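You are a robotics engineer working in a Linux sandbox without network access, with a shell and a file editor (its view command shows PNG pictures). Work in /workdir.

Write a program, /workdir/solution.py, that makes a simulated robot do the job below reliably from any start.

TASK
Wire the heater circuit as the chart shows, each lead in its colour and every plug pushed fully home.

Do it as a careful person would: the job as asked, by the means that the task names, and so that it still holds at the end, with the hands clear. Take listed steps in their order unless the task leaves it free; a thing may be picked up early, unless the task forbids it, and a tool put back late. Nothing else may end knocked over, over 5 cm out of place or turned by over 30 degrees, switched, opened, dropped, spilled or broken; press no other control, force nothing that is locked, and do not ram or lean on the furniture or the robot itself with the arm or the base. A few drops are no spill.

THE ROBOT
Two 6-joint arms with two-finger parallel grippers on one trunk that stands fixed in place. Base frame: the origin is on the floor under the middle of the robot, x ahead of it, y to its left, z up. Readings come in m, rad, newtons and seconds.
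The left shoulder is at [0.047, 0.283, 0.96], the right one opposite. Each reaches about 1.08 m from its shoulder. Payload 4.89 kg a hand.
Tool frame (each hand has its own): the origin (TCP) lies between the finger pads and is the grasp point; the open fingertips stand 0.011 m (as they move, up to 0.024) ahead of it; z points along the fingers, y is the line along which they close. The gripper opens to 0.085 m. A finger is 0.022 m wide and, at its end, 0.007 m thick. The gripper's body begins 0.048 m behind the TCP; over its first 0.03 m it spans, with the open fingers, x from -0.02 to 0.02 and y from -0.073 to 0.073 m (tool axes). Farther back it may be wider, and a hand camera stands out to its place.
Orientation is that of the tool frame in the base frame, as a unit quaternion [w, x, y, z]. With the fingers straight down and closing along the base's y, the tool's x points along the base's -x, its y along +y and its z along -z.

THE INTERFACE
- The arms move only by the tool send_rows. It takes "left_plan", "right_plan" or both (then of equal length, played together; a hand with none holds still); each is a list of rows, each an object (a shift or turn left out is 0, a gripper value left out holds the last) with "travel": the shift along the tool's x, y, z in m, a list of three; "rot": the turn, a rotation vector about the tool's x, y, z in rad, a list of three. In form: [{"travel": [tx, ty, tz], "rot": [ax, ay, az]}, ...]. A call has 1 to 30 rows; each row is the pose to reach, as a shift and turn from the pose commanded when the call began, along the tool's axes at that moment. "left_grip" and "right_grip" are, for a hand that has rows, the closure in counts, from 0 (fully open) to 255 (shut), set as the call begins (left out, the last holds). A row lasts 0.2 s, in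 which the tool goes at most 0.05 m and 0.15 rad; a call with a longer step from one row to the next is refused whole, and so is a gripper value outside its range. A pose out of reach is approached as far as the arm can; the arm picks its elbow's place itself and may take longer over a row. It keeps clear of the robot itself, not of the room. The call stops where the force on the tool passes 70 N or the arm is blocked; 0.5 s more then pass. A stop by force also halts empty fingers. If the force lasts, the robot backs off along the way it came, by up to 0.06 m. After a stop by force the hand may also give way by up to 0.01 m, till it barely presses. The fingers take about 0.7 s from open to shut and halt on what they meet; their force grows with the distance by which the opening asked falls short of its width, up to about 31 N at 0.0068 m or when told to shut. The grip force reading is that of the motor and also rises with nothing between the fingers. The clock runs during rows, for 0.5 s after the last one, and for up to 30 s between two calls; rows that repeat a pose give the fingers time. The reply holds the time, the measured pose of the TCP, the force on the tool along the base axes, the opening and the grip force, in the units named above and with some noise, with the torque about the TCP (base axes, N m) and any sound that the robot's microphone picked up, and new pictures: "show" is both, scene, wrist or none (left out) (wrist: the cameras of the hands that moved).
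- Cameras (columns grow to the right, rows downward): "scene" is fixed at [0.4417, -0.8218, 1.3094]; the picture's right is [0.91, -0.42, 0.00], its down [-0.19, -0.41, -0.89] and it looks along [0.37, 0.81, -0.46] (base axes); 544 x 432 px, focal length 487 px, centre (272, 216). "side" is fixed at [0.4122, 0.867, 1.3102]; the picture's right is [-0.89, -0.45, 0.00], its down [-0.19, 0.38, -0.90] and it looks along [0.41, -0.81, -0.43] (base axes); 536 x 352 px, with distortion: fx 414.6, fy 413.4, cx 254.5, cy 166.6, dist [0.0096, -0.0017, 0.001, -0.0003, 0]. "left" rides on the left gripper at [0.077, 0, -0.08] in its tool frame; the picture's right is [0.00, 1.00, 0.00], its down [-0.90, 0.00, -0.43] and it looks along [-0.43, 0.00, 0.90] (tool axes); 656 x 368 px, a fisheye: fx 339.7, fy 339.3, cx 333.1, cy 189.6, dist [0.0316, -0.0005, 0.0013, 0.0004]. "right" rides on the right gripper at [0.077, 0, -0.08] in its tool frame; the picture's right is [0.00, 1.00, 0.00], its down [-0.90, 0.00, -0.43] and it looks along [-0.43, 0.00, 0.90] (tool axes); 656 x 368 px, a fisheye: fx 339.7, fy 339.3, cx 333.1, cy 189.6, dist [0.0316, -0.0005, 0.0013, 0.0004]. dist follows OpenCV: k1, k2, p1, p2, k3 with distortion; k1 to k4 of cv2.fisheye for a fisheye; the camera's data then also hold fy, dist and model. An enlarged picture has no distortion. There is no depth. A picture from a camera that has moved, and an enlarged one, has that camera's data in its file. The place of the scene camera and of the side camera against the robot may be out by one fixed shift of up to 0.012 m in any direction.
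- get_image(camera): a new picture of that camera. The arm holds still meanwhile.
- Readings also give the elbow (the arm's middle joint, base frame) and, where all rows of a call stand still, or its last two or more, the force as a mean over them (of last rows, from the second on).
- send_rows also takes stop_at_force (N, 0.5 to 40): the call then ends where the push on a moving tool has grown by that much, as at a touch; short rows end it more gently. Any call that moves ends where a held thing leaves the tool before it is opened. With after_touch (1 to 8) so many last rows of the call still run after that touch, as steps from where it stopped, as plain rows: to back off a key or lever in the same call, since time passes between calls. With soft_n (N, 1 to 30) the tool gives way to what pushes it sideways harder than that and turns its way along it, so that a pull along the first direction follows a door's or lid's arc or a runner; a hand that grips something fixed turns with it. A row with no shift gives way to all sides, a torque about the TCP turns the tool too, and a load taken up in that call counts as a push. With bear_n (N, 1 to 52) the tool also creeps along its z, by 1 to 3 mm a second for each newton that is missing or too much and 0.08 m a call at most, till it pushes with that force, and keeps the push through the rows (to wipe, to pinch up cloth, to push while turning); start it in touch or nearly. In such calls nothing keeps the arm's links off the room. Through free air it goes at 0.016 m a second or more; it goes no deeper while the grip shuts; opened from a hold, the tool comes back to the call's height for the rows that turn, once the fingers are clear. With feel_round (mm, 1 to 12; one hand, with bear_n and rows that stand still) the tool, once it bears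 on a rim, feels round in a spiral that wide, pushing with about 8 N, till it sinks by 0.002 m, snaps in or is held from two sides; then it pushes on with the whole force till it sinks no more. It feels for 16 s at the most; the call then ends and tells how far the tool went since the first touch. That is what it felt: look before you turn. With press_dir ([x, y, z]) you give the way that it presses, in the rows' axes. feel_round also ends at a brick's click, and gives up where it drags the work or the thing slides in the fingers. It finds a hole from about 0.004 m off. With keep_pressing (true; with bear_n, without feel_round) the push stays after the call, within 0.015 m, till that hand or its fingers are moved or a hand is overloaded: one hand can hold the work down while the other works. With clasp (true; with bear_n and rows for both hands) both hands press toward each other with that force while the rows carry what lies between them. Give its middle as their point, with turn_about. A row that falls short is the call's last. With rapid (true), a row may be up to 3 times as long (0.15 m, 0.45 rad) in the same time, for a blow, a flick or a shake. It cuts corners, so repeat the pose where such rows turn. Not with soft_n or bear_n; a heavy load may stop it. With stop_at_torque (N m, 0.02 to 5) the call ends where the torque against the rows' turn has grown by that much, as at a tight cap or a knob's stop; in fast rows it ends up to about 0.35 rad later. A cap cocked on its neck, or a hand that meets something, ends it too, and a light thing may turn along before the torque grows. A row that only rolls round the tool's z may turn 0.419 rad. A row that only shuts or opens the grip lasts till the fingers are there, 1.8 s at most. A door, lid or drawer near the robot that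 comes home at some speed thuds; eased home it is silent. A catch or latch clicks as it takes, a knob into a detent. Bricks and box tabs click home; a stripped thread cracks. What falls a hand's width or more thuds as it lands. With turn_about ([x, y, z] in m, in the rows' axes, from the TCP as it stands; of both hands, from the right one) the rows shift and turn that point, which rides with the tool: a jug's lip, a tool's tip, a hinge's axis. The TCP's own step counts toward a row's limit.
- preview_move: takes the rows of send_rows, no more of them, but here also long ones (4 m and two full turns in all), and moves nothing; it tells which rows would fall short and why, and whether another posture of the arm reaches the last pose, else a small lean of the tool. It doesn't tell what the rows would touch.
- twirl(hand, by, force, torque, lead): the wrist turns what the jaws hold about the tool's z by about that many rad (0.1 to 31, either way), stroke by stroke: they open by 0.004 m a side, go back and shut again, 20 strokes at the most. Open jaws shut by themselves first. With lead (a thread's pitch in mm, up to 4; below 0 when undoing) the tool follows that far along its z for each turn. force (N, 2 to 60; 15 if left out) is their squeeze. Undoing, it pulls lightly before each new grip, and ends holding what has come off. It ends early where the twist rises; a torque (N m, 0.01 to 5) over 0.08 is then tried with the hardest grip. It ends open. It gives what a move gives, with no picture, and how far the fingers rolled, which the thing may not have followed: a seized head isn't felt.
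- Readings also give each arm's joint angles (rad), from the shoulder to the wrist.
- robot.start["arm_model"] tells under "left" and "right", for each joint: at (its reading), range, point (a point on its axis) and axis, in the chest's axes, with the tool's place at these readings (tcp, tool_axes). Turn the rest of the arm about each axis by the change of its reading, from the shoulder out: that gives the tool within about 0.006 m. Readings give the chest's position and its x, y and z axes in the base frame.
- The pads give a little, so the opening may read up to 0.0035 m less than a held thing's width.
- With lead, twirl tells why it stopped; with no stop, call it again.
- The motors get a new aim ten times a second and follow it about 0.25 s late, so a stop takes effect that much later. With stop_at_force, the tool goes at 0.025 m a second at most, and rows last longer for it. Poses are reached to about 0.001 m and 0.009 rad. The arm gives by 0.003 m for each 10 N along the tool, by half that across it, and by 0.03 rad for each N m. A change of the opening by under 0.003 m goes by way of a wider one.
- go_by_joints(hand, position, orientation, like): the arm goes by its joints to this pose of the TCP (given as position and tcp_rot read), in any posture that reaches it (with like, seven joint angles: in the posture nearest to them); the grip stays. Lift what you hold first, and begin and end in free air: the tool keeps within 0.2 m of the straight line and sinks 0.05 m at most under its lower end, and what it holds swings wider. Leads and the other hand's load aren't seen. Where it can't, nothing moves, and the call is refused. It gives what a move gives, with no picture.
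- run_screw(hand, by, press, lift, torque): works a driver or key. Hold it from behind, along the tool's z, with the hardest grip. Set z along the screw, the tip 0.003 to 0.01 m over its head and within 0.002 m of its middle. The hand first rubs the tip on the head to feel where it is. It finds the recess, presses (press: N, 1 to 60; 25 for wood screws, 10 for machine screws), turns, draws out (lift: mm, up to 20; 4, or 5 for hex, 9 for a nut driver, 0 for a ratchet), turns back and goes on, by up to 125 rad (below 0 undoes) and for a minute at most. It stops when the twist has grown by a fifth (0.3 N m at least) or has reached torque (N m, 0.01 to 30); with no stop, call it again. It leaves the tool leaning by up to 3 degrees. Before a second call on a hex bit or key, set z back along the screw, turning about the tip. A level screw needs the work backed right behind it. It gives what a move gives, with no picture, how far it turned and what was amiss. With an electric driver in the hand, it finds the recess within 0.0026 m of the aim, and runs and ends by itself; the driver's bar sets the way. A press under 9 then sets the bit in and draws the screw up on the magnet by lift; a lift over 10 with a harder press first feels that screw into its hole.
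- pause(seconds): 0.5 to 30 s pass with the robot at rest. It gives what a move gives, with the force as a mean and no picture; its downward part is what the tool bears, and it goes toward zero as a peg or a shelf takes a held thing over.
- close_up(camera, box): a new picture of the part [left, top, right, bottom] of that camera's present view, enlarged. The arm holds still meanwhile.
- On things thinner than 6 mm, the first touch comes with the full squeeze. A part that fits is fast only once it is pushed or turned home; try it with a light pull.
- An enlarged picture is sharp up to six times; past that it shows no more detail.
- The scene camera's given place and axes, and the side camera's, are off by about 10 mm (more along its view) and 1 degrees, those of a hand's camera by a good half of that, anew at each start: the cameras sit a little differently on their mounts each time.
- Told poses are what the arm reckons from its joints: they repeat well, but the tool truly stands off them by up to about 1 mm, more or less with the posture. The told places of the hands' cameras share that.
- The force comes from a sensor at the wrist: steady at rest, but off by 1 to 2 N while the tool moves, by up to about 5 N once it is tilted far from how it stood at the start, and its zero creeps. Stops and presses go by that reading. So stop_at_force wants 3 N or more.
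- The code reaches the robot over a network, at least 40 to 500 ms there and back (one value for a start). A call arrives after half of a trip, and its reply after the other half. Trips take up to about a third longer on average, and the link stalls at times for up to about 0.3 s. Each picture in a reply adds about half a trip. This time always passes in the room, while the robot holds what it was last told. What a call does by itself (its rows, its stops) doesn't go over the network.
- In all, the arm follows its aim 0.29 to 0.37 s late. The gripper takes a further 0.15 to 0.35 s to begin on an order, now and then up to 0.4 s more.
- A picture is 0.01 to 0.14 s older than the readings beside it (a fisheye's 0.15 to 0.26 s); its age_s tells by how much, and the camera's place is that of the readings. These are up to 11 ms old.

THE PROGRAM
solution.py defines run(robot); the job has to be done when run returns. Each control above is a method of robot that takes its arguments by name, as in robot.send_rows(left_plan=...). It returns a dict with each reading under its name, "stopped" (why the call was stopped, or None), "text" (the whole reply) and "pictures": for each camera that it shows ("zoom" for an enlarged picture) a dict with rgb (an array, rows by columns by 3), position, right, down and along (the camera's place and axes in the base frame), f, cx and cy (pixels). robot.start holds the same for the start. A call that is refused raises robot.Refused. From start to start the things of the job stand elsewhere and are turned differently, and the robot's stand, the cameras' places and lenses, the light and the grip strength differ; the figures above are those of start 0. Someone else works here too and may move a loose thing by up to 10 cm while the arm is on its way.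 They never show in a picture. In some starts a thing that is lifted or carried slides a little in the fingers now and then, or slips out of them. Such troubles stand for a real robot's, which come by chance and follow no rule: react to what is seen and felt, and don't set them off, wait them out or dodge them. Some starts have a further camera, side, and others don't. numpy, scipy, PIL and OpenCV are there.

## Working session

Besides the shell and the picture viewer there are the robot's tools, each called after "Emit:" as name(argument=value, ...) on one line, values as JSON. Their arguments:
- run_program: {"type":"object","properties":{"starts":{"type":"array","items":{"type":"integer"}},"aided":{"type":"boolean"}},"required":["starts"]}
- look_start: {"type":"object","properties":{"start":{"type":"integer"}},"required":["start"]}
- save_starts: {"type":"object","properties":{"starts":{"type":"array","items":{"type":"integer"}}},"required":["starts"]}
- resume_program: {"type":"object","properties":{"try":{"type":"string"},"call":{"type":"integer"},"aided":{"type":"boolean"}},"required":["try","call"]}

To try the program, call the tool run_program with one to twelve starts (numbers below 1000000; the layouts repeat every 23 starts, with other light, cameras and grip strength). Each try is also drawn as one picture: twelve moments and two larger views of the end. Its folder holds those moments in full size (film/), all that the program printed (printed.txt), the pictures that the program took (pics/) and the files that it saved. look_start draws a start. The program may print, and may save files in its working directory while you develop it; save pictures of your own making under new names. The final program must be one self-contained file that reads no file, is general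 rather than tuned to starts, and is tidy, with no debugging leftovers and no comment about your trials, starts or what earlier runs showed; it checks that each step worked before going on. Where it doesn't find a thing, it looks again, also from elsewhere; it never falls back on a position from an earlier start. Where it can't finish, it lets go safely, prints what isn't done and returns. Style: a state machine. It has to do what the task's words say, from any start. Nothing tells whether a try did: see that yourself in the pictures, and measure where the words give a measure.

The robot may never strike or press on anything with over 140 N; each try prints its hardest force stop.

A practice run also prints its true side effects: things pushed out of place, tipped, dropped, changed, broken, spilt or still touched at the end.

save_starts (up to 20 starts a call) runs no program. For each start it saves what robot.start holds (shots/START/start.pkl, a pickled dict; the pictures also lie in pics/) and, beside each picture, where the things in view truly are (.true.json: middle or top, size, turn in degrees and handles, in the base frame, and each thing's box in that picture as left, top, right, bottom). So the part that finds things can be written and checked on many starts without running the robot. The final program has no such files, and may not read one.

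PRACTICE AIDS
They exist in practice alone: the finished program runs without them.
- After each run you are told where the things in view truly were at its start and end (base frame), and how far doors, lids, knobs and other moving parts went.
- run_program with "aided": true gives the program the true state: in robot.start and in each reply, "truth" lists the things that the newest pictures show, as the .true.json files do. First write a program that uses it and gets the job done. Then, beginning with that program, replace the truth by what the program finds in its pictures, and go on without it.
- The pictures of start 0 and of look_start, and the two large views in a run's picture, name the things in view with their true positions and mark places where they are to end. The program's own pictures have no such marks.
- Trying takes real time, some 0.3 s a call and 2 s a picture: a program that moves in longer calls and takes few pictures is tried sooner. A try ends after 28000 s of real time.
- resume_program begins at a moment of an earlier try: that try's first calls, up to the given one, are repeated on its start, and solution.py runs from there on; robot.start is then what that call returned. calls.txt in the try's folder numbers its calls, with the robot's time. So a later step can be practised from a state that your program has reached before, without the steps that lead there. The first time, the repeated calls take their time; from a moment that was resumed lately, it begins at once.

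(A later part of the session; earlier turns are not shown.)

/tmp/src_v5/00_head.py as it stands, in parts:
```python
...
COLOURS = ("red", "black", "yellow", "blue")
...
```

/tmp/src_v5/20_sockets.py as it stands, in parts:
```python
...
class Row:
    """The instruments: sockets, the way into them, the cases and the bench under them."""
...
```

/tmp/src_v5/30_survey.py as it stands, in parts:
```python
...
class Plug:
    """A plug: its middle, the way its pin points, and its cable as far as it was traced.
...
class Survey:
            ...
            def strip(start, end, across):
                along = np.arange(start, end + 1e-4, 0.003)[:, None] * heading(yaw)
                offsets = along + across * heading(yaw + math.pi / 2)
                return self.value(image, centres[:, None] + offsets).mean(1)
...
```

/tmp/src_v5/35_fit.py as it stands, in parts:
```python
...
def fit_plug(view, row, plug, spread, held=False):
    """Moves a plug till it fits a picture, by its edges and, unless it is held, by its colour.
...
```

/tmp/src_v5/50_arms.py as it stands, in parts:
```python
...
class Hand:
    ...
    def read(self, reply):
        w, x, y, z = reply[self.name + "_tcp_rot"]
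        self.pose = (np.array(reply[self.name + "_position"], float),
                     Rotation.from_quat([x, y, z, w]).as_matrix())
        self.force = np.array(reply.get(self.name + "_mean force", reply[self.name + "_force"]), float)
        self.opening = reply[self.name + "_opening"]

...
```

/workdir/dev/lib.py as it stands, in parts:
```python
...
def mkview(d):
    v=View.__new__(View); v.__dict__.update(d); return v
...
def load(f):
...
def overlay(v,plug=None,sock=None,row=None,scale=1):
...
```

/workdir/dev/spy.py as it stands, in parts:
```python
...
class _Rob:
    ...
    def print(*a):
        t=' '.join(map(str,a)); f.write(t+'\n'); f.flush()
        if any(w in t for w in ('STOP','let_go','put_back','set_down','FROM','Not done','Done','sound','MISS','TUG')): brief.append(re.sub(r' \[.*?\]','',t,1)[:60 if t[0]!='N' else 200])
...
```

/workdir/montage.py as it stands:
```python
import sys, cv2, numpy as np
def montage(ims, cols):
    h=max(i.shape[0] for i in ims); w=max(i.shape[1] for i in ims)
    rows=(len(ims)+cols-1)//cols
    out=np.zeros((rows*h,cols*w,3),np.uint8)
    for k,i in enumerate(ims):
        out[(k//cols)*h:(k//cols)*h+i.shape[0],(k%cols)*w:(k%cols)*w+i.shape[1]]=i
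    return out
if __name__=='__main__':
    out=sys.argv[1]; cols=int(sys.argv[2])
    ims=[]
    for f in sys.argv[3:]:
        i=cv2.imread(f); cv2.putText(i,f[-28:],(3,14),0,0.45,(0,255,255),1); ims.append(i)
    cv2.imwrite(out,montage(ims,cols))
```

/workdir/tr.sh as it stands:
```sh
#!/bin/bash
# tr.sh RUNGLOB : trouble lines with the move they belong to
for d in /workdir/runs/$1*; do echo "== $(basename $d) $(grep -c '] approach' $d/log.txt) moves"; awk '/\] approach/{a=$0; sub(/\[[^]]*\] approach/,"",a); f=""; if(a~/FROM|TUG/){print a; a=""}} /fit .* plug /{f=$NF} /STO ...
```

```bash
cd /workdir && ./tr.sh 028 12
```

```text
== 028_start73 12 moves
#135 DROP let_go at [-54.3, 259.8, 77.9] yaw 0
#127  black (705,57) left yaw 15 lean 14 -> 0 land None | fit 1.58 | #135 let_go z 51.9 open 0.0 
#234 DROP let_go at [-86.5, -398.0, 115.7] yaw -36
#226  yellow (874,-405) right yaw -29 lean 14 -> 8 land [717, -3] | fit 1.57 | #234 let_go z 89.7 open 0.0 
== 028_start74 13 moves
#107 DROP let_go at [-159.1, 120.8, 496.0] yaw -89
#98  guard black (738,-226) left yaw -22 lean 20 -> 5 land [702, 190] | fit 1.41 | #107 let_go z 469.7 open 0.0 
#178 DROP let_go at [-139.2, 219.2, 195.2] yaw 55
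#169  black (699,121) right yaw -52 lean 24 -> 0 land [685, -71] | fit 1.48 | #178 let_go z 168.8 open 0.0 
#223 DROP let_go at [-54.3, 209.5, 77.2] yaw 0
#215  guard black (721,213) left yaw 29 lean 14 -> 0 land None | fit 1.36 | #223 let_go z 51.2 open 0.0 
== 028_start75 15 moves
#82 DROP let_go at [-115.7, -191.6, 110.2] yaw -31
#74  blue (689,-230) right yaw -75 lean 14 -> 9 land None | fit 1.54 | #82 let_go z 84.2 open 0.0 
#103 DROP let_go at [-84.3, -181.9, 110.2] yaw -11
#95  blue (743,-210) right yaw -45 lean 14 -> 9 land None | fit 1.51 | #103 let_go z 84.2 open 0.0 
#228 DROP let_go at [-109.0, 44.6, 110.2] yaw -25
#219  guard red (681,-18) left yaw -75 lean 14 -> 4 land None | fit 1.57 | #228 let_go z 84.2 open 0.0 
#241  guard red (829,153) FROM 3 gap -0.2 left yaw 0 lean 14 -> 3 land [684, -26]
#370  guard red (829,193) FROM 2 gap -0.1 left yaw 0 lean 14 -> 2 land [703, 374]
== 028_start76 14 moves
#86 DROP let_go at [-152.1, 197.5, 109.6] yaw 75
#77  red (690,209) left yaw 75 lean 14 -> 3 land None | fit 1.54 | #86 let_go z 83.6 open 0.0 
#209 DROP let_go at [-107.7, -84.2, 109.9] yaw 27
#200  guard blue (705,-46) right yaw 67 lean 14 -> 7 land None | fit 1.52 | #209 let_go z 83.9 open 0.0 
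#304 DROP let_go at [-161.2, 398.9, 152.5] yaw -76
#296  red (705,387) left yaw 0 lean 14 -> 2 land [700, 324] | fit 1.51 | #304 let_go z 126.5 open 0.0 
#343  guard red (828,219) FROM 1 gap -0.1 left yaw 0 lean 14 -> 1 land [667, -1]
== 028_start77 10 moves
== 028_start78 11 moves
#106 DROP let_go at [-177.2, -316.0, 220.7] yaw 90
#98  yellow (804,-303) right yaw 22 lean 14 -> 6 land [687, -241] | fit 1.58 | #106 let_go z 194.7 open 0.0 
== 028_start79 11 moves
#157 DROP let_go at [-87.6, -389.3, 123.2] yaw 34
#149  yellow (848,-382) right yaw 15 lean 14 -> 6 land [684, -291] | fit 1.59 | #157 let_go z 97.1 open 0.0 
== 028_start80 14 moves
#83 DROP let_go at [-152.8, 130.2, 111.5] yaw -39
#75  guard red (689,91) left yaw -52 lean 14 -> 2 land None | fit 1.57 | #83 let_go z 85.4 open 0.0 
#207 DROP let_go at [-107.5, -48.7, 110.6] yaw 26
#199  guard yellow (718,-26) right yaw 52 lean 14 -> 6 land None | fit 1.60 | #207 let_go z 84.5 open 0.0 
#228 DROP let_go at [-54.2, -62.0, 77.1] yaw 0
#220  guard yellow (782,-64) right yaw 15 lean 14 -> 6 land None | fit 1.57 | #228 let_go z 51.0 open 0.0 
#241  guard yellow (830,-186) FROM 8 gap -0.0 right yaw 0 lean 14 -> 8 land [703, -7]
== 028_start81 13 moves
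#251  guard yellow (825,-60) FROM 6 gap 3.6 right yaw 0 lean 14 -> 6 land None
 | fit  | #258 set_down z 37.7 open 11.5 
 | fit  | #260 let_go z 0.3 open 11.5 the force on the tool changed by as much as w
#332 DROP let_go at [-139.3, 270.6, 110.1] yaw 52
#324  guard red (708,279) left yaw 52 lean 14 -> 1 land None | fit 1.56 | #332 let_go z 84.1 open 0.0 
== 028_start82 13 moves
#83 DROP let_go at [-55.9, -201.0, 77.7] yaw 0
#75  guard blue (733,-193) right yaw 59 lean 20 -> 7 land None | fit 1.48 | #83 let_go z 51.4 open 0.0 
#104 DROP let_go at [-74.9, -201.2, 110.5] yaw 7
#96  blue (855,-198) right yaw 15 lean 14 -> 7 land None | fit 1.51 | #104 let_go z 84.5 open 0.0 
#176 DROP let_go at [-94.8, 19.0, 109.9] yaw 12
#167  red (733,90) left yaw 67 lean 11 -> 3 land None | fit 1.54 | #176 let_go z 84.2 open 0.0 
== 028_start83 12 moves
#137 DROP let_go at [-71.4, 52.8, 110.1] yaw 0
#128  red (707,163) left yaw 67 lean 14 -> 3 land None | fit 1.60 | #137 let_go z 84.0 open 0.0 
#183 DROP let_go at [-177.0, 16.9, 356.7] yaw 89
#175  black (798,101) right yaw -7 lean 24 -> 0 land [685, -71] | fit 1.50 | #183 let_go z 330.3 open 0.0 
== 028_start84 13 moves
#60 DROP let_go at [-160.8, -341.2, 289.1] yaw -89
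#51  blue (859,-386) right yaw 0 lean 14 -> 9 land [753, -256] | fit 1.55 | #60 let_go z 263.1 open 0.0 
#82 DROP let_go at [-194.8, -31.4, 160.9] yaw -89
#74  red (864,-46) right yaw 7 lean 20 -> 4 land [715, 48] | fit 1.58 | #82 let_go z 134.6 open 0.0 
#129 DROP let_go at [-122.4, -244.7, 110.8] yaw 34
#120  guard blue (727,-193) right yaw 82 lean 14 -> 7 land None | fit 1.54 | #129 let_go z 84.8 open 0.0 
```

```bash
cd /workdir && sed -n '/^#19[0-9]/,/^#30[0-9]/p' runs/028_start81/log.txt | cut -c1-200 | head -90; ls runs/028_start81 | head -80 | tr '\n' ' '; cat sv.py
```

```text
#197 [896s/348s] inspect 
   socket [0.7, -0.0, 0.1] score 0.88
   fit black seat 5 [0.1, 0.3, -0.1] yaw -0.1 pitch 1.2 score 1.40
#199 [904s/353s] choose 
   wired 0:-0.3 3:-0.2 4:-0.1 5:-0.1 7:-0.2 9:-0.1 loose red(740,365,29|0.89>y459) red(683,459,29|0.85>y365) yel(869,-413,0|0.84>y-305) yel(866,-305,0|0.81>y-413)
#199 [904s/353s] approach yellow (869,-413) right yaw 0 lean 14 -> 8 land [667, -4]
   fit yellow plug  [-1.3, -0.5, 0.1] yaw 1.8 pitch 0.6 score 1.60
#202 [914s/358s] grasp 
#204 [924s/365s] carry z -0.0 open 11.5
#207 [969s/382s] align 
   fit yellow held  [0.6, 0.7, -0.8] yaw -0.1 pitch -0.4 score 0.52
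   fit yellow slid  [1.3, 0.6, -1.3] yaw -0.1 pitch -0.1 score 0.53
   socket [-0.2, -0.4, -0.3] score 0.75
#208 [972s/382s] insert 
   push 5.0 tip [4.9, 0.6, -0.4] F 1.3 [-0.0, -0.9] 0.0115
   push 11.0 tip [10.5, 0.5, -0.6] F 2.9 [-1.3, -0.3] 0.0115
   push 24.2 tip [18.5, 0.3, -0.4] F 19.9 [-2.8, 2.9] 0.0115
#212 [992s/391s] release 
#213 [994s/393s] withdraw 
#214 [1001s/400s] look_round 
#223 [1023s/406s] inspect 
   socket [0.3, -0.3, 0.1] score 0.80
   fit yellow seat 8 [0.1, 0.1, -0.0] yaw -0.1 pitch -0.1 score 1.60
#225 [1031s/410s] choose 
   wired 0:-0.3 3:-0.2 4:-0.1 5:-0.1 7:-0.2 8:-0.1 9:-0.1 loose red(740,365,29|0.87>y459) red(683,459,29|0.83>y365) yel(671,0,82|0.83>8)
#225 [1031s/410s] approach guard yellow (671,0) right yaw 82 lean 14 -> 6 land None
   fit yellow plug  [-1.2, 0.7, -0.0] yaw -1.8 pitch 0.3 score 1.61
#229 [1045s/416s] grasp 
#231 [1053s/424s] carry z -0.0 open 11.5
#233 [1078s/434s] align 
   fit yellow held  [0.2, 0.4, -0.7] yaw -0.9 pitch 0.1 score 0.43
   fit yellow slid  [6.9, 0.1, -5.6] yaw 0.0 pitch 12.3 score 0.50
   socket [-0.3, 0.0, 0.0] score 0.69
#234 [1083s/434s] insert 
   push 5.0 tip [4.8, 0.1, -0.9] F 0.0 [-0.2, -0.1] 0.0115
   push 11.0 tip [10.3, 0.0, -1.4] F 1.2 [0.5, -1.6] 0.0115
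   push 24.7 tip [16.0, 0.5, -1.6] F 24.6 [-1.8, 1.7] 0.0115
#238 [1099s/444s] release 
#239 [1102s/446s] withdraw 
#240 [1108s/452s] look_round 
#249 [1135s/459s] inspect 
   socket [0.1, 0.3, 0.0] score 0.72
   fit yellow seat 6 [-3.6, 0.1, 0.0] yaw -0.0 pitch 2.0 score 1.29
#251 [1141s/462s] choose 
   wired 0:-0.3 3:-0.2 4:-0.1 5:-0.1 6:3.6 7:-0.2 8:-0.1 9:-0.1 loose red(738,363,29|0.88>y459) red(683,459,29|0.84>y363)
#251 [1141s/462s] approach guard yellow (825,-60) FROM 6 gap 3.6 right yaw 0 lean 14 -> 6 land None
#253 [1146s/467s] grasp 
#255 [1152s/473s] carry z 37.4 open 11.5
#257 [1160s/477s] align 
   fit yellow held  [-5.1, 0.9, -1.5] yaw -0.2 pitch 3.2 score 0.52
   fit yellow slid  [-4.7, 0.8, -1.7] yaw -0.2 pitch 3.4 score 0.52
   socket [-0.4, 0.2, -0.1] score 0.69
#258 [1163s/477s] set_down z 37.7 open 11.5
   #260 STOP stopped in row 19 (right hand): the force on the tool changed by as much as was asked; the commanded pose now lies on the row's line, as far along as 
#260 [1194s/491s] let_go z 0.3 open 11.5
#260 [1194s/491s] release 
#261 [1197s/493s] withdraw 
#262 [1206s/501s] look_round 
#271 [1226s/508s] inspect 
   socket [0.4, 0.3, 0.1] score 0.72
   fit yellow seat 6 [11.7, -0.9, -0.1] yaw 0.2 pitch -0.0 score 0.54
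   socket [0.1, 0.4, 0.1] score 0.72
#273 [1232s/511s] choose 
   wired 0:-0.3 3:-0.2 4:-0.1 5:-0.1 7:-0.2 8:-0.1 9:-0.1 loose red(738,363,29|0.87>y457) red(681,457,29|0.83>y363) yel(703,-36,29|0.78>8)
#273 [1233s/511s] approach guard yellow (703,-36) right yaw 29 lean 14 -> 6 land None
   fit yellow plug  [1.1, 1.3, 0.1] yaw 0.7 pitch 0.9 score 1.54
#276 [1241s/517s] grasp 
#278 [1248s/524s] carry z 1.0 open 12.0
#280 [1270s/533s] align 
   fit yellow held  [-0.1, 0.4, -0.3] yaw -0.7 pitch 0.6 score 0.43
   fit yellow slid  [0.1, 0.4, -0.4] yaw -0.7 pitch 0.7 score 0.43
   socket [-0.2, 0.2, -0.2] score 0.70
#281 [1273s/533s] insert 
   push 5.0 tip [5.1, 0.8, -0.4] F 1.6 [-1.0, -0.1] 0.012
   push 11.0 tip [10.2, 0.6, -0.0] F 3.1 [-0.6, 0.6] 0.012
   push 24.1 tip [18.5, 0.6, -0.3] F 19.4 [-2.7, 1.3] 0.0115
#285 [1292s/543s] release 
#286 [1297s/546s] withdraw 
#287 [1303s/553s] look_round 
#296 [1326s/559s] inspect 
   socket [0.1, 0.4, 0.1] score 0.71
   fit yellow seat 6 [0.1, 0.3, 0.0] yaw -0.4 pitch -0.5 score 1.43
#298 [1332s/563s] choose 
   wired 0:-0.3 3:-0.2 4:-0.1 5:-0.1 6:-0.1 7:-0.2 8:-0.1 9:-0.1 loose red(738,363,29|0.88>y459) red(683,459,29|0.83>y363)
#298 [1333s/563s] approach red (738,363) left yaw 29 lean 14 -> 2 land [703, 324]
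   fit red plug  [-1.9, 0.7, -0.2] yaw -0.8 pitch 0.2 score 1.55
#301 [1342s/570s] grasp 
calls.txt d049_survey.pkl d052_plug.pkl d058_held.pkl d058_slid.pkl d058_socket.pkl d075_seat.pkl d075_socket.pkl d075_survey.pkl d079_plug.pkl d083_held.pkl d083_slid.pkl d083_socket.pkl d100_seat.pkl d100_socket.pkl d100_survey.pkl d103_plug.pkl d108_held.pkl d108_slid.pkl d108_socket.pkl d125_seat.pkl d125_socket.pkl d125_survey.pkl d128_plug.pkl d132_held.pkl d132_slid.pkl d132_socket.pkl d149_seat.pkl d149_socket.pkl d149_survey.pkl d152_plug.pkl d158_held.pkl d158_slid.pkl d158_socket.pkl d175_seat.pkl d175_socket.pkl d175_survey.pkl d178_plug.pkl d182_held.pkl d182_slid.pkl d182_socket.pkl d199_seat.pkl d199_socket.pkl d199_survey.pkl d202_plug.pkl d208_held.pkl d208_slid.pkl d208_socket.pkl d225_seat.pkl d225_socket.pkl d225_survey.pkl d229_plug.pkl d234_held.pkl d234_slid.pkl d234_socket.pkl d251_seat.pkl d251_socket.pkl d251_survey.pkl d258_held.pkl d258_slid.pkl d258_socket.pkl d273_seat.pkl d273_socket.pkl d273_survey.pkl d276_plug.pkl d281_held.pkl d281_slid.pkl d281_socket.pkl d298_seat.pkl d298_socket.pkl d298_survey.pkl d301_plug.pkl d307_held.pkl d307_slid.pkl d307_socket.pkl d324_seat.pkl d324_socket.pkl d324_survey.pkl d327_plug.pkl d345_seat.pkl # sv.py RUN:CALL[:hand] ... : the survey picture nearest to y (or inner) at or before these calls, 2 columns
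import sys,glob,pickle,cv2,numpy as np
from montage import montage
ims=[]
for a in sys.argv[1:]:
    r,c,*o=a.split(':'); d=glob.glob('runs/%s'%r)[0]; tag=o[0] if o and not o[0].lstrip('-').isdigit() else 'survey'
    fs=[f for f in sorted(glob.glob(d+'/d*_%s.pkl'%tag),key=lambda f:int(f.split('/')[-1][1:].split('_')[0])) if int(f.split('/')[-1][1:].split('_')[0])<=int(c)]
    D=pickle.load(open(fs[-1],'rb'))
    if tag=='survey':
        y=int(o[0])/1e3 if o else 0.11
        im=min(D['views'],key=lambda v:abs(v['told_origin'][1]-y))['rgb'][...,::-1][30:,:]
    else:
        im=D['view']['rgb'][...,::-1]
        if im.shape[0]>400: im=np.pad(cv2.resize(im,(338,338),interpolation=cv2.INTER_AREA),((0,0),(159,159),(0,0)))
        else: im=im[30:]
    im=im.copy(); cv2.putText(im,fs[-1][5:-4],(3,14),0,0.45,(0,255,255),1); ims.append(im)
cv2.imwrite('view/a.png',montage(ims,2))
```

```bash
cd /workdir && cat dev/lib.py | head -60; cat dev/spy.py | head -80
```

```text
import glob,pickle,json,re,os,sys,time
import numpy as np,cv2
sys.path.insert(0,'/workdir')
from montage import montage
np.set_printoptions(precision=4,suppress=True,linewidth=200)
for _f in sorted(glob.glob('/workdir/src/*.py')): exec(compile(open(_f).read(),_f,'exec'))
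def mkview(d):
    v=View.__new__(View); v.__dict__.update(d); return v
def truth(start):
    T={}
    for f in glob.glob(f'/workdir/shots/{start%23}/pics/*.true.json'):
        for t in json.load(open(f))['things']:
            if 'plug' in t['name']: T[tuple(t['centre'])]=(t['name'].split()[0],np.array(t['centre']),math.radians(t['yaw']+90))
    return list(T.values())
def load(f):
    c=f+'.cache'
    L=pickle.load(open(f,'rb'))
    for k in ('survey','cal','fingers'): L[k]=[(e[0],mkview(e[1]),*e[2:]) for e in L[k]]
    if os.path.exists(c): L['err'],L['places']=pickle.load(open(c,'rb'))
    else:
        D={h:[d for hh,v,_ in L['survey'] if hh==h for d in find_discs(v,heading(0))] for h in HANDS}
        pl=find_row(D['left']+D['right']); row=Row(pl); L['err']={}; L['places']={}
        for h in HANDS:
            E=[d for hh,v,_ in L['cal'] if hh==h for d in find_discs(v,row.inward)]
            L['err'][h],L['places'][h],_=calibrate(name_discs(D[h]+E,pl,0.025),pl)
        pickle.dump((L['err'],L['places']),open(c,'wb'))
    for k in ('survey','cal','fingers'):
        for e in L[k]: e[1].correct(L['err'][e[0]]); e[1].tool=e[2]
    L['start']=int(re.search(r'start(\d+)',f).group(1)); L['row']=Row((L['places']['left']+L['places']['right'])/2)
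    return L
LOGS=sorted(glob.glob('/workdir/runs/00[89]*/log.pkl'))
BGR={'red':(0,0,255),'black':(255,255,255),'yellow':(0,220,255),'blue':(255,120,0)}
def draw(S,T=None,scale=1.5):
    im=np.zeros((*S.top.shape[:2],3))+S.on_bench[...,None]*np.array([30,50,30])
    for i,c in enumerate(COLOURS): im+=np.clip(S.solid.max(0)[...,i:i+1],0,1)*np.array(BGR[c])*0.7
    im=cv2.resize(np.clip(im,0,255).astype(np.uint8),None,fx=scale,fy=scale)
    px=lambda p: tuple(((S.cells(p)+0.5)*scale).astype(int).tolist())
    for p in S.plugs:
        cv2.arrowedLine(im,px(p.at(-0.017)),px(p.at(0.028)),(255,0,255) if p.socket is None else (0,255,0),1,tipLength=0.3)
        if p.cable is not None:
            for q in p.cable[::2]: cv2.circle(im,px(q),1 if q[2]-S.row.bench>0.008 else 0,(0,255,0),-1)
    return im[::-1,::-1].copy()
def overlay(v,plug=None,sock=None,row=None,scale=1):
    im=cv2.resize(v.rgb[...,::-1],None,fx=scale,fy=scale,interpolation=cv2.INTER_CUBIC).copy()
    def dot(P,c):
        for q in v.project(P): cv2.circle(im,tuple(np.rint(((q+0.5)*scale-0.5)*16).astype(int).tolist()),16,c,-1,cv2.LINE_AA,4)
    if plug is not None:
        F=turn(plug.yaw*UP)@turn([0,-plug.pitch,0]); P,_=plug_lines((v.origin-plug.middle)@F,False,plug.socket is None); dot(plug.middle+P@F.T,(0,255,0))
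    if sock is not None:
        a=np.arange(0,6.28,0.3)[:,None]
        for r in (RING_RADIUS,DISC_RADIUS): dot(sock+r*(np.cos(a)*UP+np.sin(a)*row.left),(255,255,0))
    return im

# ======== development spy (not part of the final program)
import re, pickle as _pk, time as _tm, os as _os
_LOG=[]; _N=[0]; _V=[0]
def _mm(v): return np.round(np.asarray(v)*1e3,1).tolist()
def _dump(tag,**k):
    _LOG.append(tag); _pk.dump(k,open('d%03d_%s.pkl'%(_N[0],tag),'wb'))
def _vd(v): return dict(v.__dict__)
def _pd(p): return {k:(v if k!='mate' else None) for k,v in p.__dict__.items()}
class _Rob:
    def __init__(s,r): s.r=r; s.start=r.start; s.Refused=r.Refused
    def __getattr__(s,n):
        f=getattr(s.r,n)
        def g(**k):
            if _N[0]>900: raise SystemExit('call cap')
            rep=f(**k); _N[0]+=1; _V[0]=rep.get('time',_V[0])
            if rep.get('stopped') and not (k.get('stop_at_force')==4): print('   #%d STOP'%_N[0],rep['stopped'][:150])
            for key in rep:
                if 'sound' in key and rep[key]: print('   #%d'%_N[0],key,rep[key])
            return rep
        return g
_fp=fit_plug
def fit_plug(view,row,plug,spread,held=False):
    q=_fp(view,row,plug,spread,held); F=turn(plug.yaw*UP); tag={LYING:'plug',SEATED:'seat',HELD:'held',SLID:'slid',TOUCHED:'touched'}[spread]
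    print('   fit',plug.colour,tag,plug.socket if tag=='seat' else '',_mm((q.middle-plug.middle)@F),'yaw %.1f pitch %.1f score %.2f'%(math.degrees(q.yaw-plug.yaw),math.degrees(q.pitch),q.score))
    _dump(tag,view=None if tag=='slid' else _vd(view),plug=_pd(plug),fit=_pd(q),spread=spread,places=row.places); return q
_fs=fit_socket
def fit_socket(view,row,place,**k):
    p,s=_fs(view,row,place,**k); print('   socket',_mm(p-place),'score %.2f'%s); _dump('socket',places=row.places,place=place,fit=p); return p,s
_Su=Survey.__init__
def _su(s,row,views,*a):
    _Su(s,row,views,*a); s._views=views
Survey.__init__=_su
_fl=Survey.find_leads
def _find(s,wired,*a):
    r=_fl(s,wired,*a); _dump('survey',places=s.row.places,views=[_vd(v) for v in s._views],wired=dict(wired))
    print('   wired',' '.join('%d:%.1f'%(k,wired[k]*1e3) for k in sorted(wired)),'loose',' '.join('%s(%d,%d,%d|%.2f>%s)'%(p.colour[:3],p.middle[0]*1e3,p.middle[1]*1e3,math.degrees(p.yaw),p.score,'-' if p.mate is None else p.mate.socket if p.mate.socket is not None else 'y%d'%(p.mate.middle[1]*1e3)) for p in s.plugs if p.socket is None)); return r
Survey.find_leads=_find
_pu=Job.push
def _push(s,free,*d,**k):
    r=_pu(s,free,*d,**k); h=s.move.hand; tip=h.pose[0]+h.pose[1]@s.grip.offset+PIN_TIP*s.row.inward-s.hole
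    print('   push %.1f tip %s F %.1f'%(d[-1]*1e3,_mm(tip),r[0]),np.round(h.force-free,1)[1:].tolist(),h.opening); return r
Job.push=_push
def _wrap(n):
    f=getattr(Job,n)
    def g(s):
        m=s.move
        if n=='look_round': _pk.dump({'err':[h.camera_error for h in s.hands],'sockets':[s.sockets[h] for h in s.hands],'white':[h.white for h in s.hands],'wired':s.wired,'model':s.hands[0].robot.start['arm_model'],'mount':[h.told_mount for h in s.hands]},open('state%03d.pkl'%_N[0],'wb'))
        x=''
        if n=='approach': x=('guard ' if m.may_snag else '')+'%s (%d,%d)%s %s yaw %d lean %d -> %s land %s'%(m.plug.colour,m.plug.middle[0]*1e3,m.plug.middle[1]*1e3,'' if m.plug.socket is None else ' FROM %d gap %.1f'%(m.plug.socket,m.plug.gap*1e3),m.hand.name,math.degrees(m.yaw),math.degrees(m.lean),m.socket if m.socket is not None else 'TUG %s'%_mm(m.route[-1][0]-m.plug.middle),None if m.landing is None else np.round(m.landing[:2]*1e3).astype(int).tolist())
        if n in('carry','let_go','set_down','put_back') and m: x='z %.1f open %.1f'%((m.hand.pose[0][2]-tip_depth(m.lean)-s.row.bench)*1e3,m.hand.opening*1e3)
        if n=='align' and s.misses: x='MISS %d'%s.misses
        print('#%d [%ds/%ds] %s %s'%(_N[0],_tm.time()-_T0[0],_V[0],n,x)); return f(s)
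    setattr(Job,n,g)
_T0=[0]
for _n in 'calibrate look_round inspect choose approach grasp carry align insert put_back set_down let_go release withdraw finish'.split(): _wrap(_n)
_run0=run
def run(robot):
    import builtins
    global print
    f=open('log.txt','w'); t0=_T0[0]=_tm.time(); brief=[]
    def print(*a):
        t=' '.join(map(str,a)); f.write(t+'\n'); f.flush()
        if any(w in t for w in ('STOP','let_go','put_back','set_down','FROM','Not done','Done','sound','MISS','TUG')): brief.append(re.sub(r' \[.*?\]','',t,1)[:60 if t[0]!='N' else 200])
    try: _run0(_Rob(robot))
    finally: builtins.print(len(brief),'; '.join(brief[-3:]),int(_tm.time()-t0))
```

```bash
cd /workdir && cat > dev/t24.py <<'E'
exec(open('dev/lib.py').read())
ims=[]
for a in sys.argv[1:]:
    r,c=a.split(':'); d=glob.glob('runs/%s*'%r)[0]
    Hh=pickle.load(open(d+'/d%03d_held.pkl'%int(c),'rb')); Ss=pickle.load(open(d+'/d%03d_slid.pkl'%int(c),'rb')); v=mkview(Hh['view'])
    ims+=[v.rgb[...,::-1].copy(),overlay(v,Plug(**Hh['fit'])),overlay(v,Plug(**Ss['fit']))]
ims=[cv2.resize(i,(500,500),interpolation=cv2.INTER_AREA) for i in ims]
cv2.imwrite('view/a.png',montage(ims,3))
E
python3 dev/t24.py 028_start81:234 028_start81:258
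```

```text
(no output)
```

View /workdir/view/a.png

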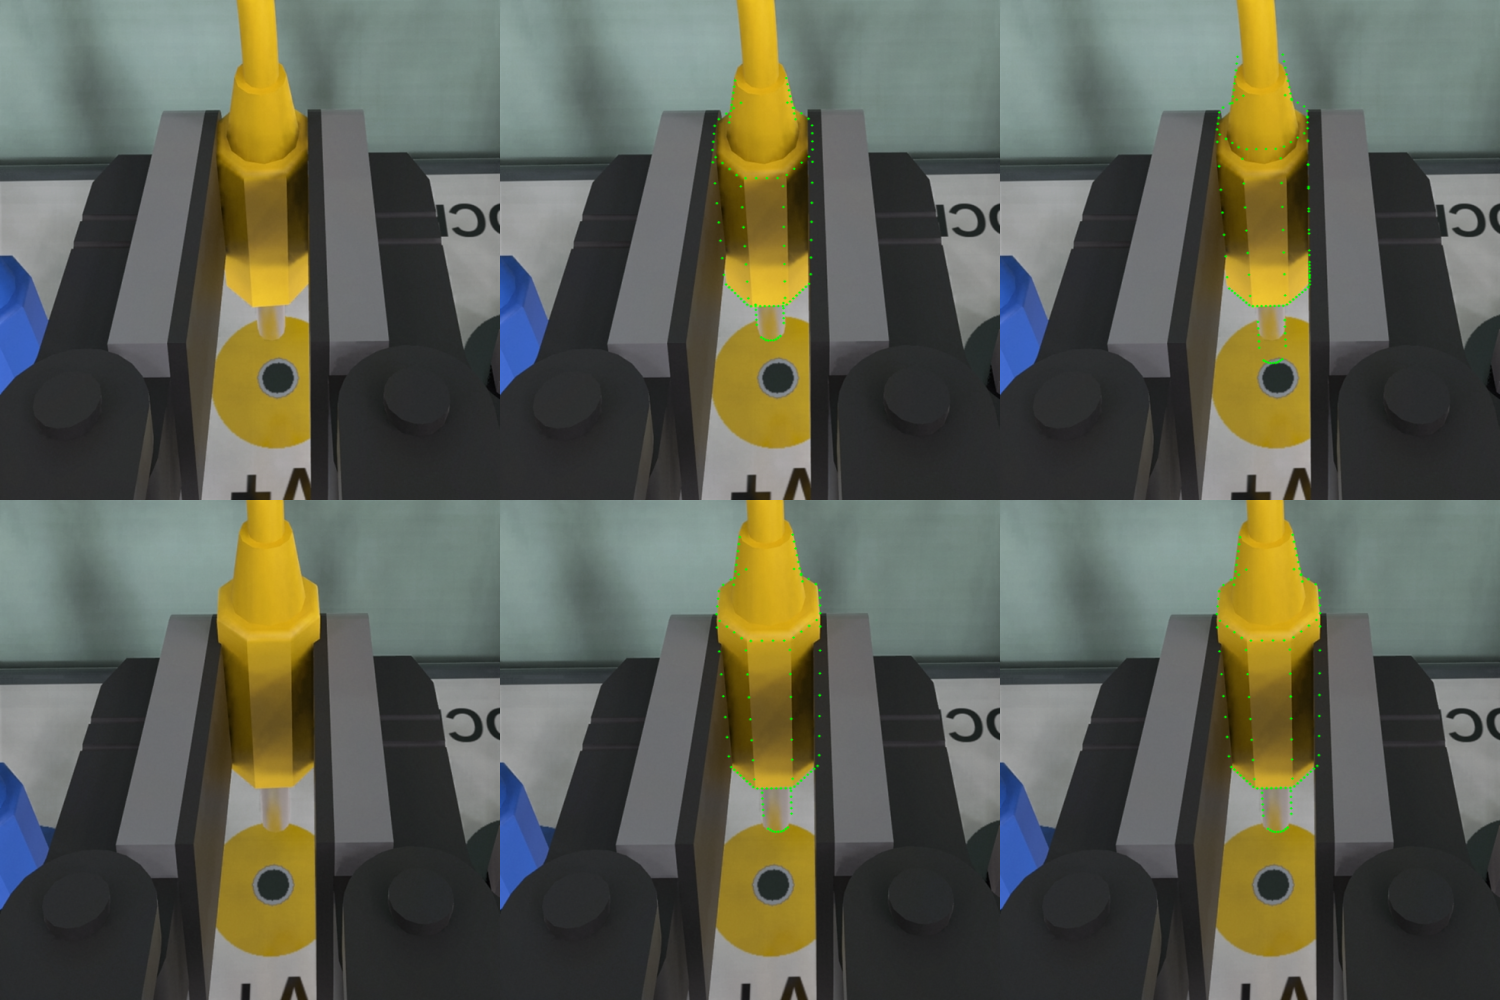

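```bash
cd /workdir && cat > dev/t25.py <<'E'
import glob,re
R=[]
for f in sorted(glob.glob('runs/0[12]*/log.txt')):
    if f[5:8] not in ('019','021','026','028','017','018','016','015'): continue
    L=open(f).read().split('\n')
    for i,l in enumerate(L):
        if ' slid ' in l and l.strip().startswith('fit'):
            h=L[i-1]; a,b=float(h.split()[-1]),float(l.split()[-1])
            c=next(x for x in L[i:] if x.startswith('#')).split()[0]
            push=[x.strip() for x in L[i:i+8] if 'push' in x]
            R.append((b-a,f[5:-8],c,h.strip()[4:],l.strip().split('slid')[1],push[-1] if push else ''))
R.sort(reverse=True); print(len(R))
for r in R[:22]: print('%.2f'%r[0],*r[1:])
import numpy as np
print(np.percentile([float(r[3].split()[-1]) for r in R],[0,1,5,25,50,75,100]))
E
python3 dev/t25.py | cut -c1-230
```

```text
733
0.12 018_start28 #482 black held  [0.5, -1.7, -0.1] yaw 0.5 pitch -5.1 score 0.41   [-0.8, -1.5, 2.2] yaw -1.1 pitch -15.1 score 0.53 push 26.9 tip [20.6, -0.2, -1.3] F 22.0 [2.1, -1.9] 0.0115
0.07 028_start81 #234 yellow held  [0.2, 0.4, -0.7] yaw -0.9 pitch 0.1 score 0.43   [6.9, 0.1, -5.6] yaw 0.0 pitch 12.3 score 0.50 push 24.7 tip [16.0, 0.5, -1.6] F 24.6 [-1.8, 1.7] 0.0115
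0.07 021_start47 #119 red held  [0.1, 0.1, -0.4] yaw 1.9 pitch -2.0 score 0.28   [6.7, 1.6, 9.2] yaw -0.0 pitch -8.1 score 0.35 
0.06 026_start69 #272 black held  [3.0, -1.4, 0.6] yaw -0.2 pitch -6.4 score 0.45   [-2.3, -1.5, 3.7] yaw -0.3 pitch -9.2 score 0.51 push 24.2 tip [17.9, -0.5, 0.4] F 22.8 [5.2, 0.9] 0.0116
0.05 019_start42 #269 black held  [8.5, -0.7, 0.5] yaw 0.4 pitch -4.6 score 0.48   [11.5, -0.6, 1.4] yaw 0.5 pitch 3.1 score 0.53 push -14.0 tip [-13.9, -0.1, -0.1] F -0.3 [0.6, -0.1] 0.0116
0.05 018_start33 #334 yellow held  [2.7, 1.2, 0.7] yaw 0.7 pitch 2.3 score 0.36   [-2.1, 1.4, 2.9] yaw -0.3 pitch 9.7 score 0.41 push -14.0 tip [-13.8, -0.4, 0.7] F 0.1 [-0.7, -0.8] 0.012
0.05 018_start28 #317 yellow held  [1.3, 1.9, 1.2] yaw -0.2 pitch 5.7 score 0.36   [8.4, -0.6, 8.9] yaw -0.5 pitch -10.3 score 0.41 
0.04 018_start28 #366 yellow held  [-1.6, 1.5, 1.3] yaw 0.1 pitch -7.3 score 0.46   [-3.7, 1.4, 2.6] yaw 0.1 pitch -8.2 score 0.50 push 27.0 tip [21.2, -0.0, -0.9] F 16.9 [-1.8, -0.3] 0.0115
0.04 018_start25 #572 red touched  [0.5, 0.1, 0.1] yaw 1.2 pitch -0.1 score 0.46   [3.3, 0.1, -1.7] yaw 1.2 pitch 0.7 score 0.50 push -14.0 tip [-13.8, -0.1, 0.5] F -0.4 [0.2, -0.0] 0.0121
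0.04 018_start25 #569 red touched  [0.6, -0.2, 1.1] yaw 1.2 pitch 0.5 score 0.46   [3.5, -0.2, -0.8] yaw 1.1 pitch 1.4 score 0.50 push -14.0 tip [-14.5, 0.1, -0.5] F 0.4 [0.2, 0.1] 0.0121
0.04 018_start25 #668 red touched  [1.2, -0.0, 1.8] yaw -0.0 pitch -1.0 score 0.55   [3.4, -0.1, -0.2] yaw -0.0 pitch 0.2 score 0.59 push -14.0 tip [-14.1, 0.1, 0.1] F -0.0 [0.6, 0.1] 0.0117
0.03 021_start47 #272 red held  [2.6, -0.6, -0.2] yaw -0.1 pitch 1.3 score 0.36   [8.2, -0.5, -3.6] yaw -0.1 pitch 5.6 score 0.39 push 25.9 tip [19.4, -0.1, -0.3] F 18.2 [1.6, 2.0] 0.0124
0.03 019_start51 #114 black held  [0.7, 1.3, 0.2] yaw -0.2 pitch -0.9 score 0.48   [8.5, 1.1, -3.5] yaw -0.1 pitch 2.7 score 0.51 push 25.8 tip [18.8, -0.5, -1.0] F 19.8 [1.7, 2.1] 0.0115
0.03 019_start40 #291 yellow held  [-1.5, 0.5, 0.6] yaw 0.8 pitch -0.9 score 0.41   [-5.9, 0.8, 3.6] yaw -0.3 pitch -1.9 score 0.44 push 24.0 tip [18.4, 0.8, -0.1] F 19.3 [0.5, 4.1] 0.0115
0.03 018_start25 #914 red touched  [0.3, 0.1, 1.1] yaw -0.5 pitch -0.2 score 0.43   [3.1, 0.0, -0.8] yaw -0.5 pitch 0.6 score 0.46 push -14.0 tip [-14.3, -0.2, 0.0] F -0.2 [-0.3, -0.1] 0.0117
0.03 018_start25 #819 red touched  [0.3, 0.0, -0.1] yaw -0.8 pitch 0.5 score 0.41   [2.8, -0.0, -1.7] yaw -0.8 pitch 1.0 score 0.44 push -14.0 tip [-13.4, -0.1, 0.5] F -0.1 [0.2, -0.0] 0.0117
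0.03 018_start25 #767 red touched  [0.6, 0.0, 0.9] yaw -0.3 pitch -0.2 score 0.47   [3.4, -0.0, -1.0] yaw -0.3 pitch 0.6 score 0.50 push -14.0 tip [-13.3, 0.4, 0.1] F 0.2 [0.0, -0.2] 0.0117
0.03 018_start25 #301 red touched  [0.4, -0.1, -0.2] yaw 0.0 pitch -0.1 score 0.51   [3.4, -0.1, -2.2] yaw 0.0 pitch 0.8 score 0.54 push -14.0 tip [-14.0, 0.2, 0.6] F 0.3 [-0.2, -0.1] 0.0117
0.03 018_start25 #298 red touched  [0.6, -0.1, 0.7] yaw 0.0 pitch -0.1 score 0.51   [3.7, -0.2, -1.4] yaw 0.0 pitch 0.7 score 0.54 push -14.0 tip [-14.4, -0.0, -0.4] F -0.5 [0.1, -0.1] 0.0117
0.03 018_start25 #1015 red touched  [0.3, 0.3, 0.6] yaw -0.8 pitch 0.4 score 0.41   [2.6, 0.2, -0.9] yaw -0.8 pitch 0.9 score 0.44 push -14.0 tip [-14.2, 0.3, -0.3] F -0.3 [0.1, -0.2] 0.0121
0.03 021_start57 #191 yellow held  [1.1, 0.6, -0.4] yaw -0.4 pitch 0.7 score 0.44   [4.2, 0.5, -2.9] yaw -0.1 pitch 4.6 score 0.47 push 25.8 tip [19.7, 0.6, -1.0] F 20.4 [-0.4, 2.9] 0.0116
0.03 021_start56 #409 yellow held  [0.2, -0.1, -0.2] yaw 1.3 pitch -0.9 score 0.44   [7.7, -0.1, -4.4] yaw 1.5 pitch 6.7 score 0.47 push 24.2 tip [18.1, 0.2, 0.2] F 16.9 [-2.2, 1.4] 0.0116
[0.28   0.3932 0.426  0.49   0.53   0.57   0.67  ]
```

```bash
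cd /workdir && cat > dev/t26.py <<'E'
exec(open('dev/lib.py').read())
ims=[]
for a in sys.argv[1:]:
    r,c=a.split(':'); d=glob.glob('runs/%s*'%r)[0]
    D=pickle.load(open(d+'/d%03d_seat.pkl'%int(c),'rb')); v=mkview(D['view']); row=Row(D['places']); p=Plug(**D['plug'])
    ims+=[v.rgb[...,::-1].copy(),overlay(v,Plug(**D['fit']))]
    for g in (0,2,4,6,8,10,12):
        q=fit_plug(v,row,replace(p,middle=p.middle-g*1e-3*row.inward),(0.0007,0.0005,0.0002,0.02,0.015)); print(a,g,'%.1f'%((p.middle-q.middle)@row.inward*1e3),'%.2f'%q.score)
ims=[cv2.resize(i,(500,500),interpolation=cv2.INTER_AREA) for i in ims]
cv2.imwrite('view/a.png',montage(ims,2))
E
python3 dev/t26.py 028_start81:251
```

```text
028_start81:251 0 2.4 1.25
028_start81:251 2 3.0 1.27
028_start81:251 4 3.7 1.29
028_start81:251 6 4.4 1.25
028_start81:251 8 9.5 1.28
028_start81:251 10 9.6 1.28
028_start81:251 12 9.7 1.28
```

View /workdir/view/a.png

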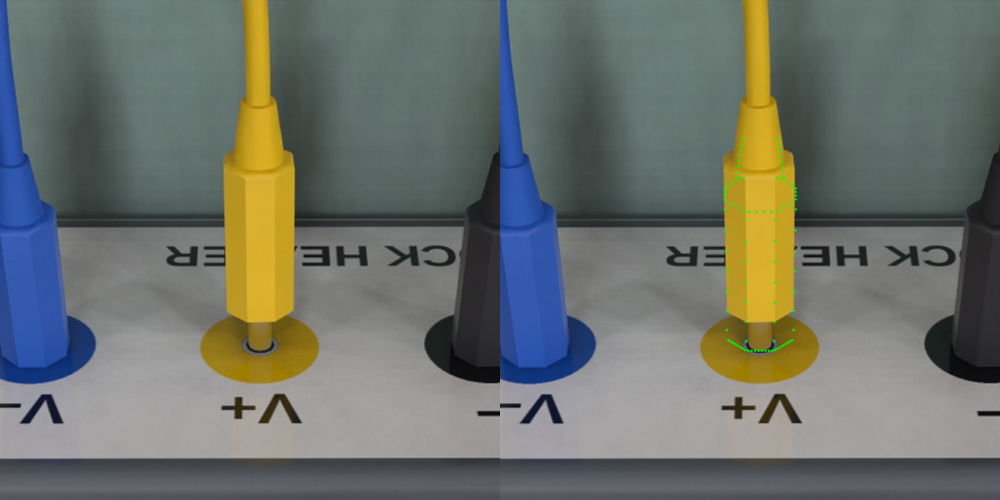

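```bash
cd /workdir && cat > dev/t27.py <<'E'
exec(open('dev/lib.py').read())
R=[]
for f in sorted(glob.glob('runs/0[12]*/d*_seat.pkl')):
    if f[5:8] not in ('018','019','021','026','028'): continue
    D=pickle.load(open(f,'rb')); row=Row(D['places']); p,q=Plug(**D['plug']),Plug(**D['fit'])
    R.append((f,p.colour,p.socket,(p.middle-q.middle)@row.inward*1e3,q.score))
pickle.dump(R,open('/tmp/seats.pkl','wb'))
print(len(R))
for c in COLOURS:
    a=np.array([r[3:] for r in R if r[1]==c and r[3]<0.7 and r[4]>0.95]); print(c,len(a),'gap',np.percentile(a[:,0],[0,1,50,99,100]).round(2),'score',np.percentile(a[:,1],[0,1,5,50,100]).round(2))
for r in R:
    if r[4]>0.95 and (r[3]>0.5 or r[4]<1.2 or r[3]<-0.7): print(r[0][5:-9],r[1],r[2],'%.1f %.2f'%r[3:])
print(sum(r[4]<=0.95 for r in R),np.sort([r[4] for r in R if r[4]<=0.95])[-8:])
E
python3 dev/t27.py
```

```text
1664
red 582 gap [-0.34 -0.25 -0.06  0.16  0.19] score [1.15 1.23 1.3  1.45 1.57]
black 324 gap [-0.43 -0.4  -0.11  0.25  0.41] score [1.18 1.26 1.31 1.45 1.55]
yellow 284 gap [-0.31 -0.16 -0.03  0.09  0.23] score [1.35 1.41 1.43 1.54 1.63]
blue 307 gap [-6.83 -0.26 -0.06  0.1   0.22] score [1.15 1.29 1.42 1.51 1.61]
018_start27/d255 blue 7 1.0 1.37
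018_start27/d280 blue 7 -6.5 1.15
018_start27/d346 blue 7 -6.5 1.16
018_start27/d350 blue 9 0.8 1.53
018_start27/d389 blue 7 -6.8 1.16
019_start38/d152 red 2 -0.1 1.15
019_start38/d339 red 2 -0.1 1.15
021_start47/d110 red 3 1.5 1.10
021_start47/d450 red 3 2.5 1.44
021_start47/d475 red 3 2.4 1.45
021_start47/d500 red 3 2.2 1.44
021_start47/d525 red 3 2.3 1.45
021_start47/d550 red 3 2.3 1.44
021_start47/d575 red 3 2.4 1.45
021_start47/d600 red 3 2.4 1.44
021_start47/d625 red 3 2.5 1.45
021_start47/d650 red 3 2.4 1.46
021_start47/d675 red 3 2.3 1.46
021_start47/d700 red 3 2.3 1.44
021_start47/d725 red 3 2.3 1.44
021_start47/d750 red 3 2.2 1.46
021_start47/d812 red 3 2.3 1.44
021_start47/d859 red 3 2.3 1.44
021_start53/d101 red 4 0.2 1.19
021_start53/d365 red 4 0.2 1.17
026_start61/d192 yellow 8 2.8 1.54
026_start61/d216 yellow 8 2.7 1.51
026_start62/d191 red 2 3.1 1.31
026_start62/d215 red 2 2.9 1.32
026_start64/d377 black 5 -0.2 1.18
026_start72/d293 red 1 3.0 1.47
026_start72/d312 red 1 6.1 1.32
026_start72/d336 red 1 3.0 1.36
026_start72/d439 red 1 3.0 1.36
026_start72/d476 red 1 6.0 1.26
028_start81/d251 yellow 6 3.6 1.29
139 [0.6813 0.6832 0.6833 0.685  0.7015 0.7212 0.8172 0.8436]
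```

```bash
cd /workdir && cat > dev/t28.py <<'E'
exec(open('dev/lib.py').read())
ims=[]
for a in sys.argv[1:]:
    D=pickle.load(open('runs/%s_seat.pkl'%a,'rb')); v=mkview(D['view'])
    ims+=[overlay(v,Plug(**D['fit']))]
ims=[cv2.resize(i,(400,400),interpolation=cv2.INTER_AREA) for i in ims]
cv2.imwrite('view/a.png',montage(ims,4))
E
python3 dev/t28.py 018_start27/d255 018_start27/d280 018_start27/d350 019_start38/d152 021_start47/d110 021_start53/d101 026_start64/d377 026_start72/d312
```

```text
(no output)
```

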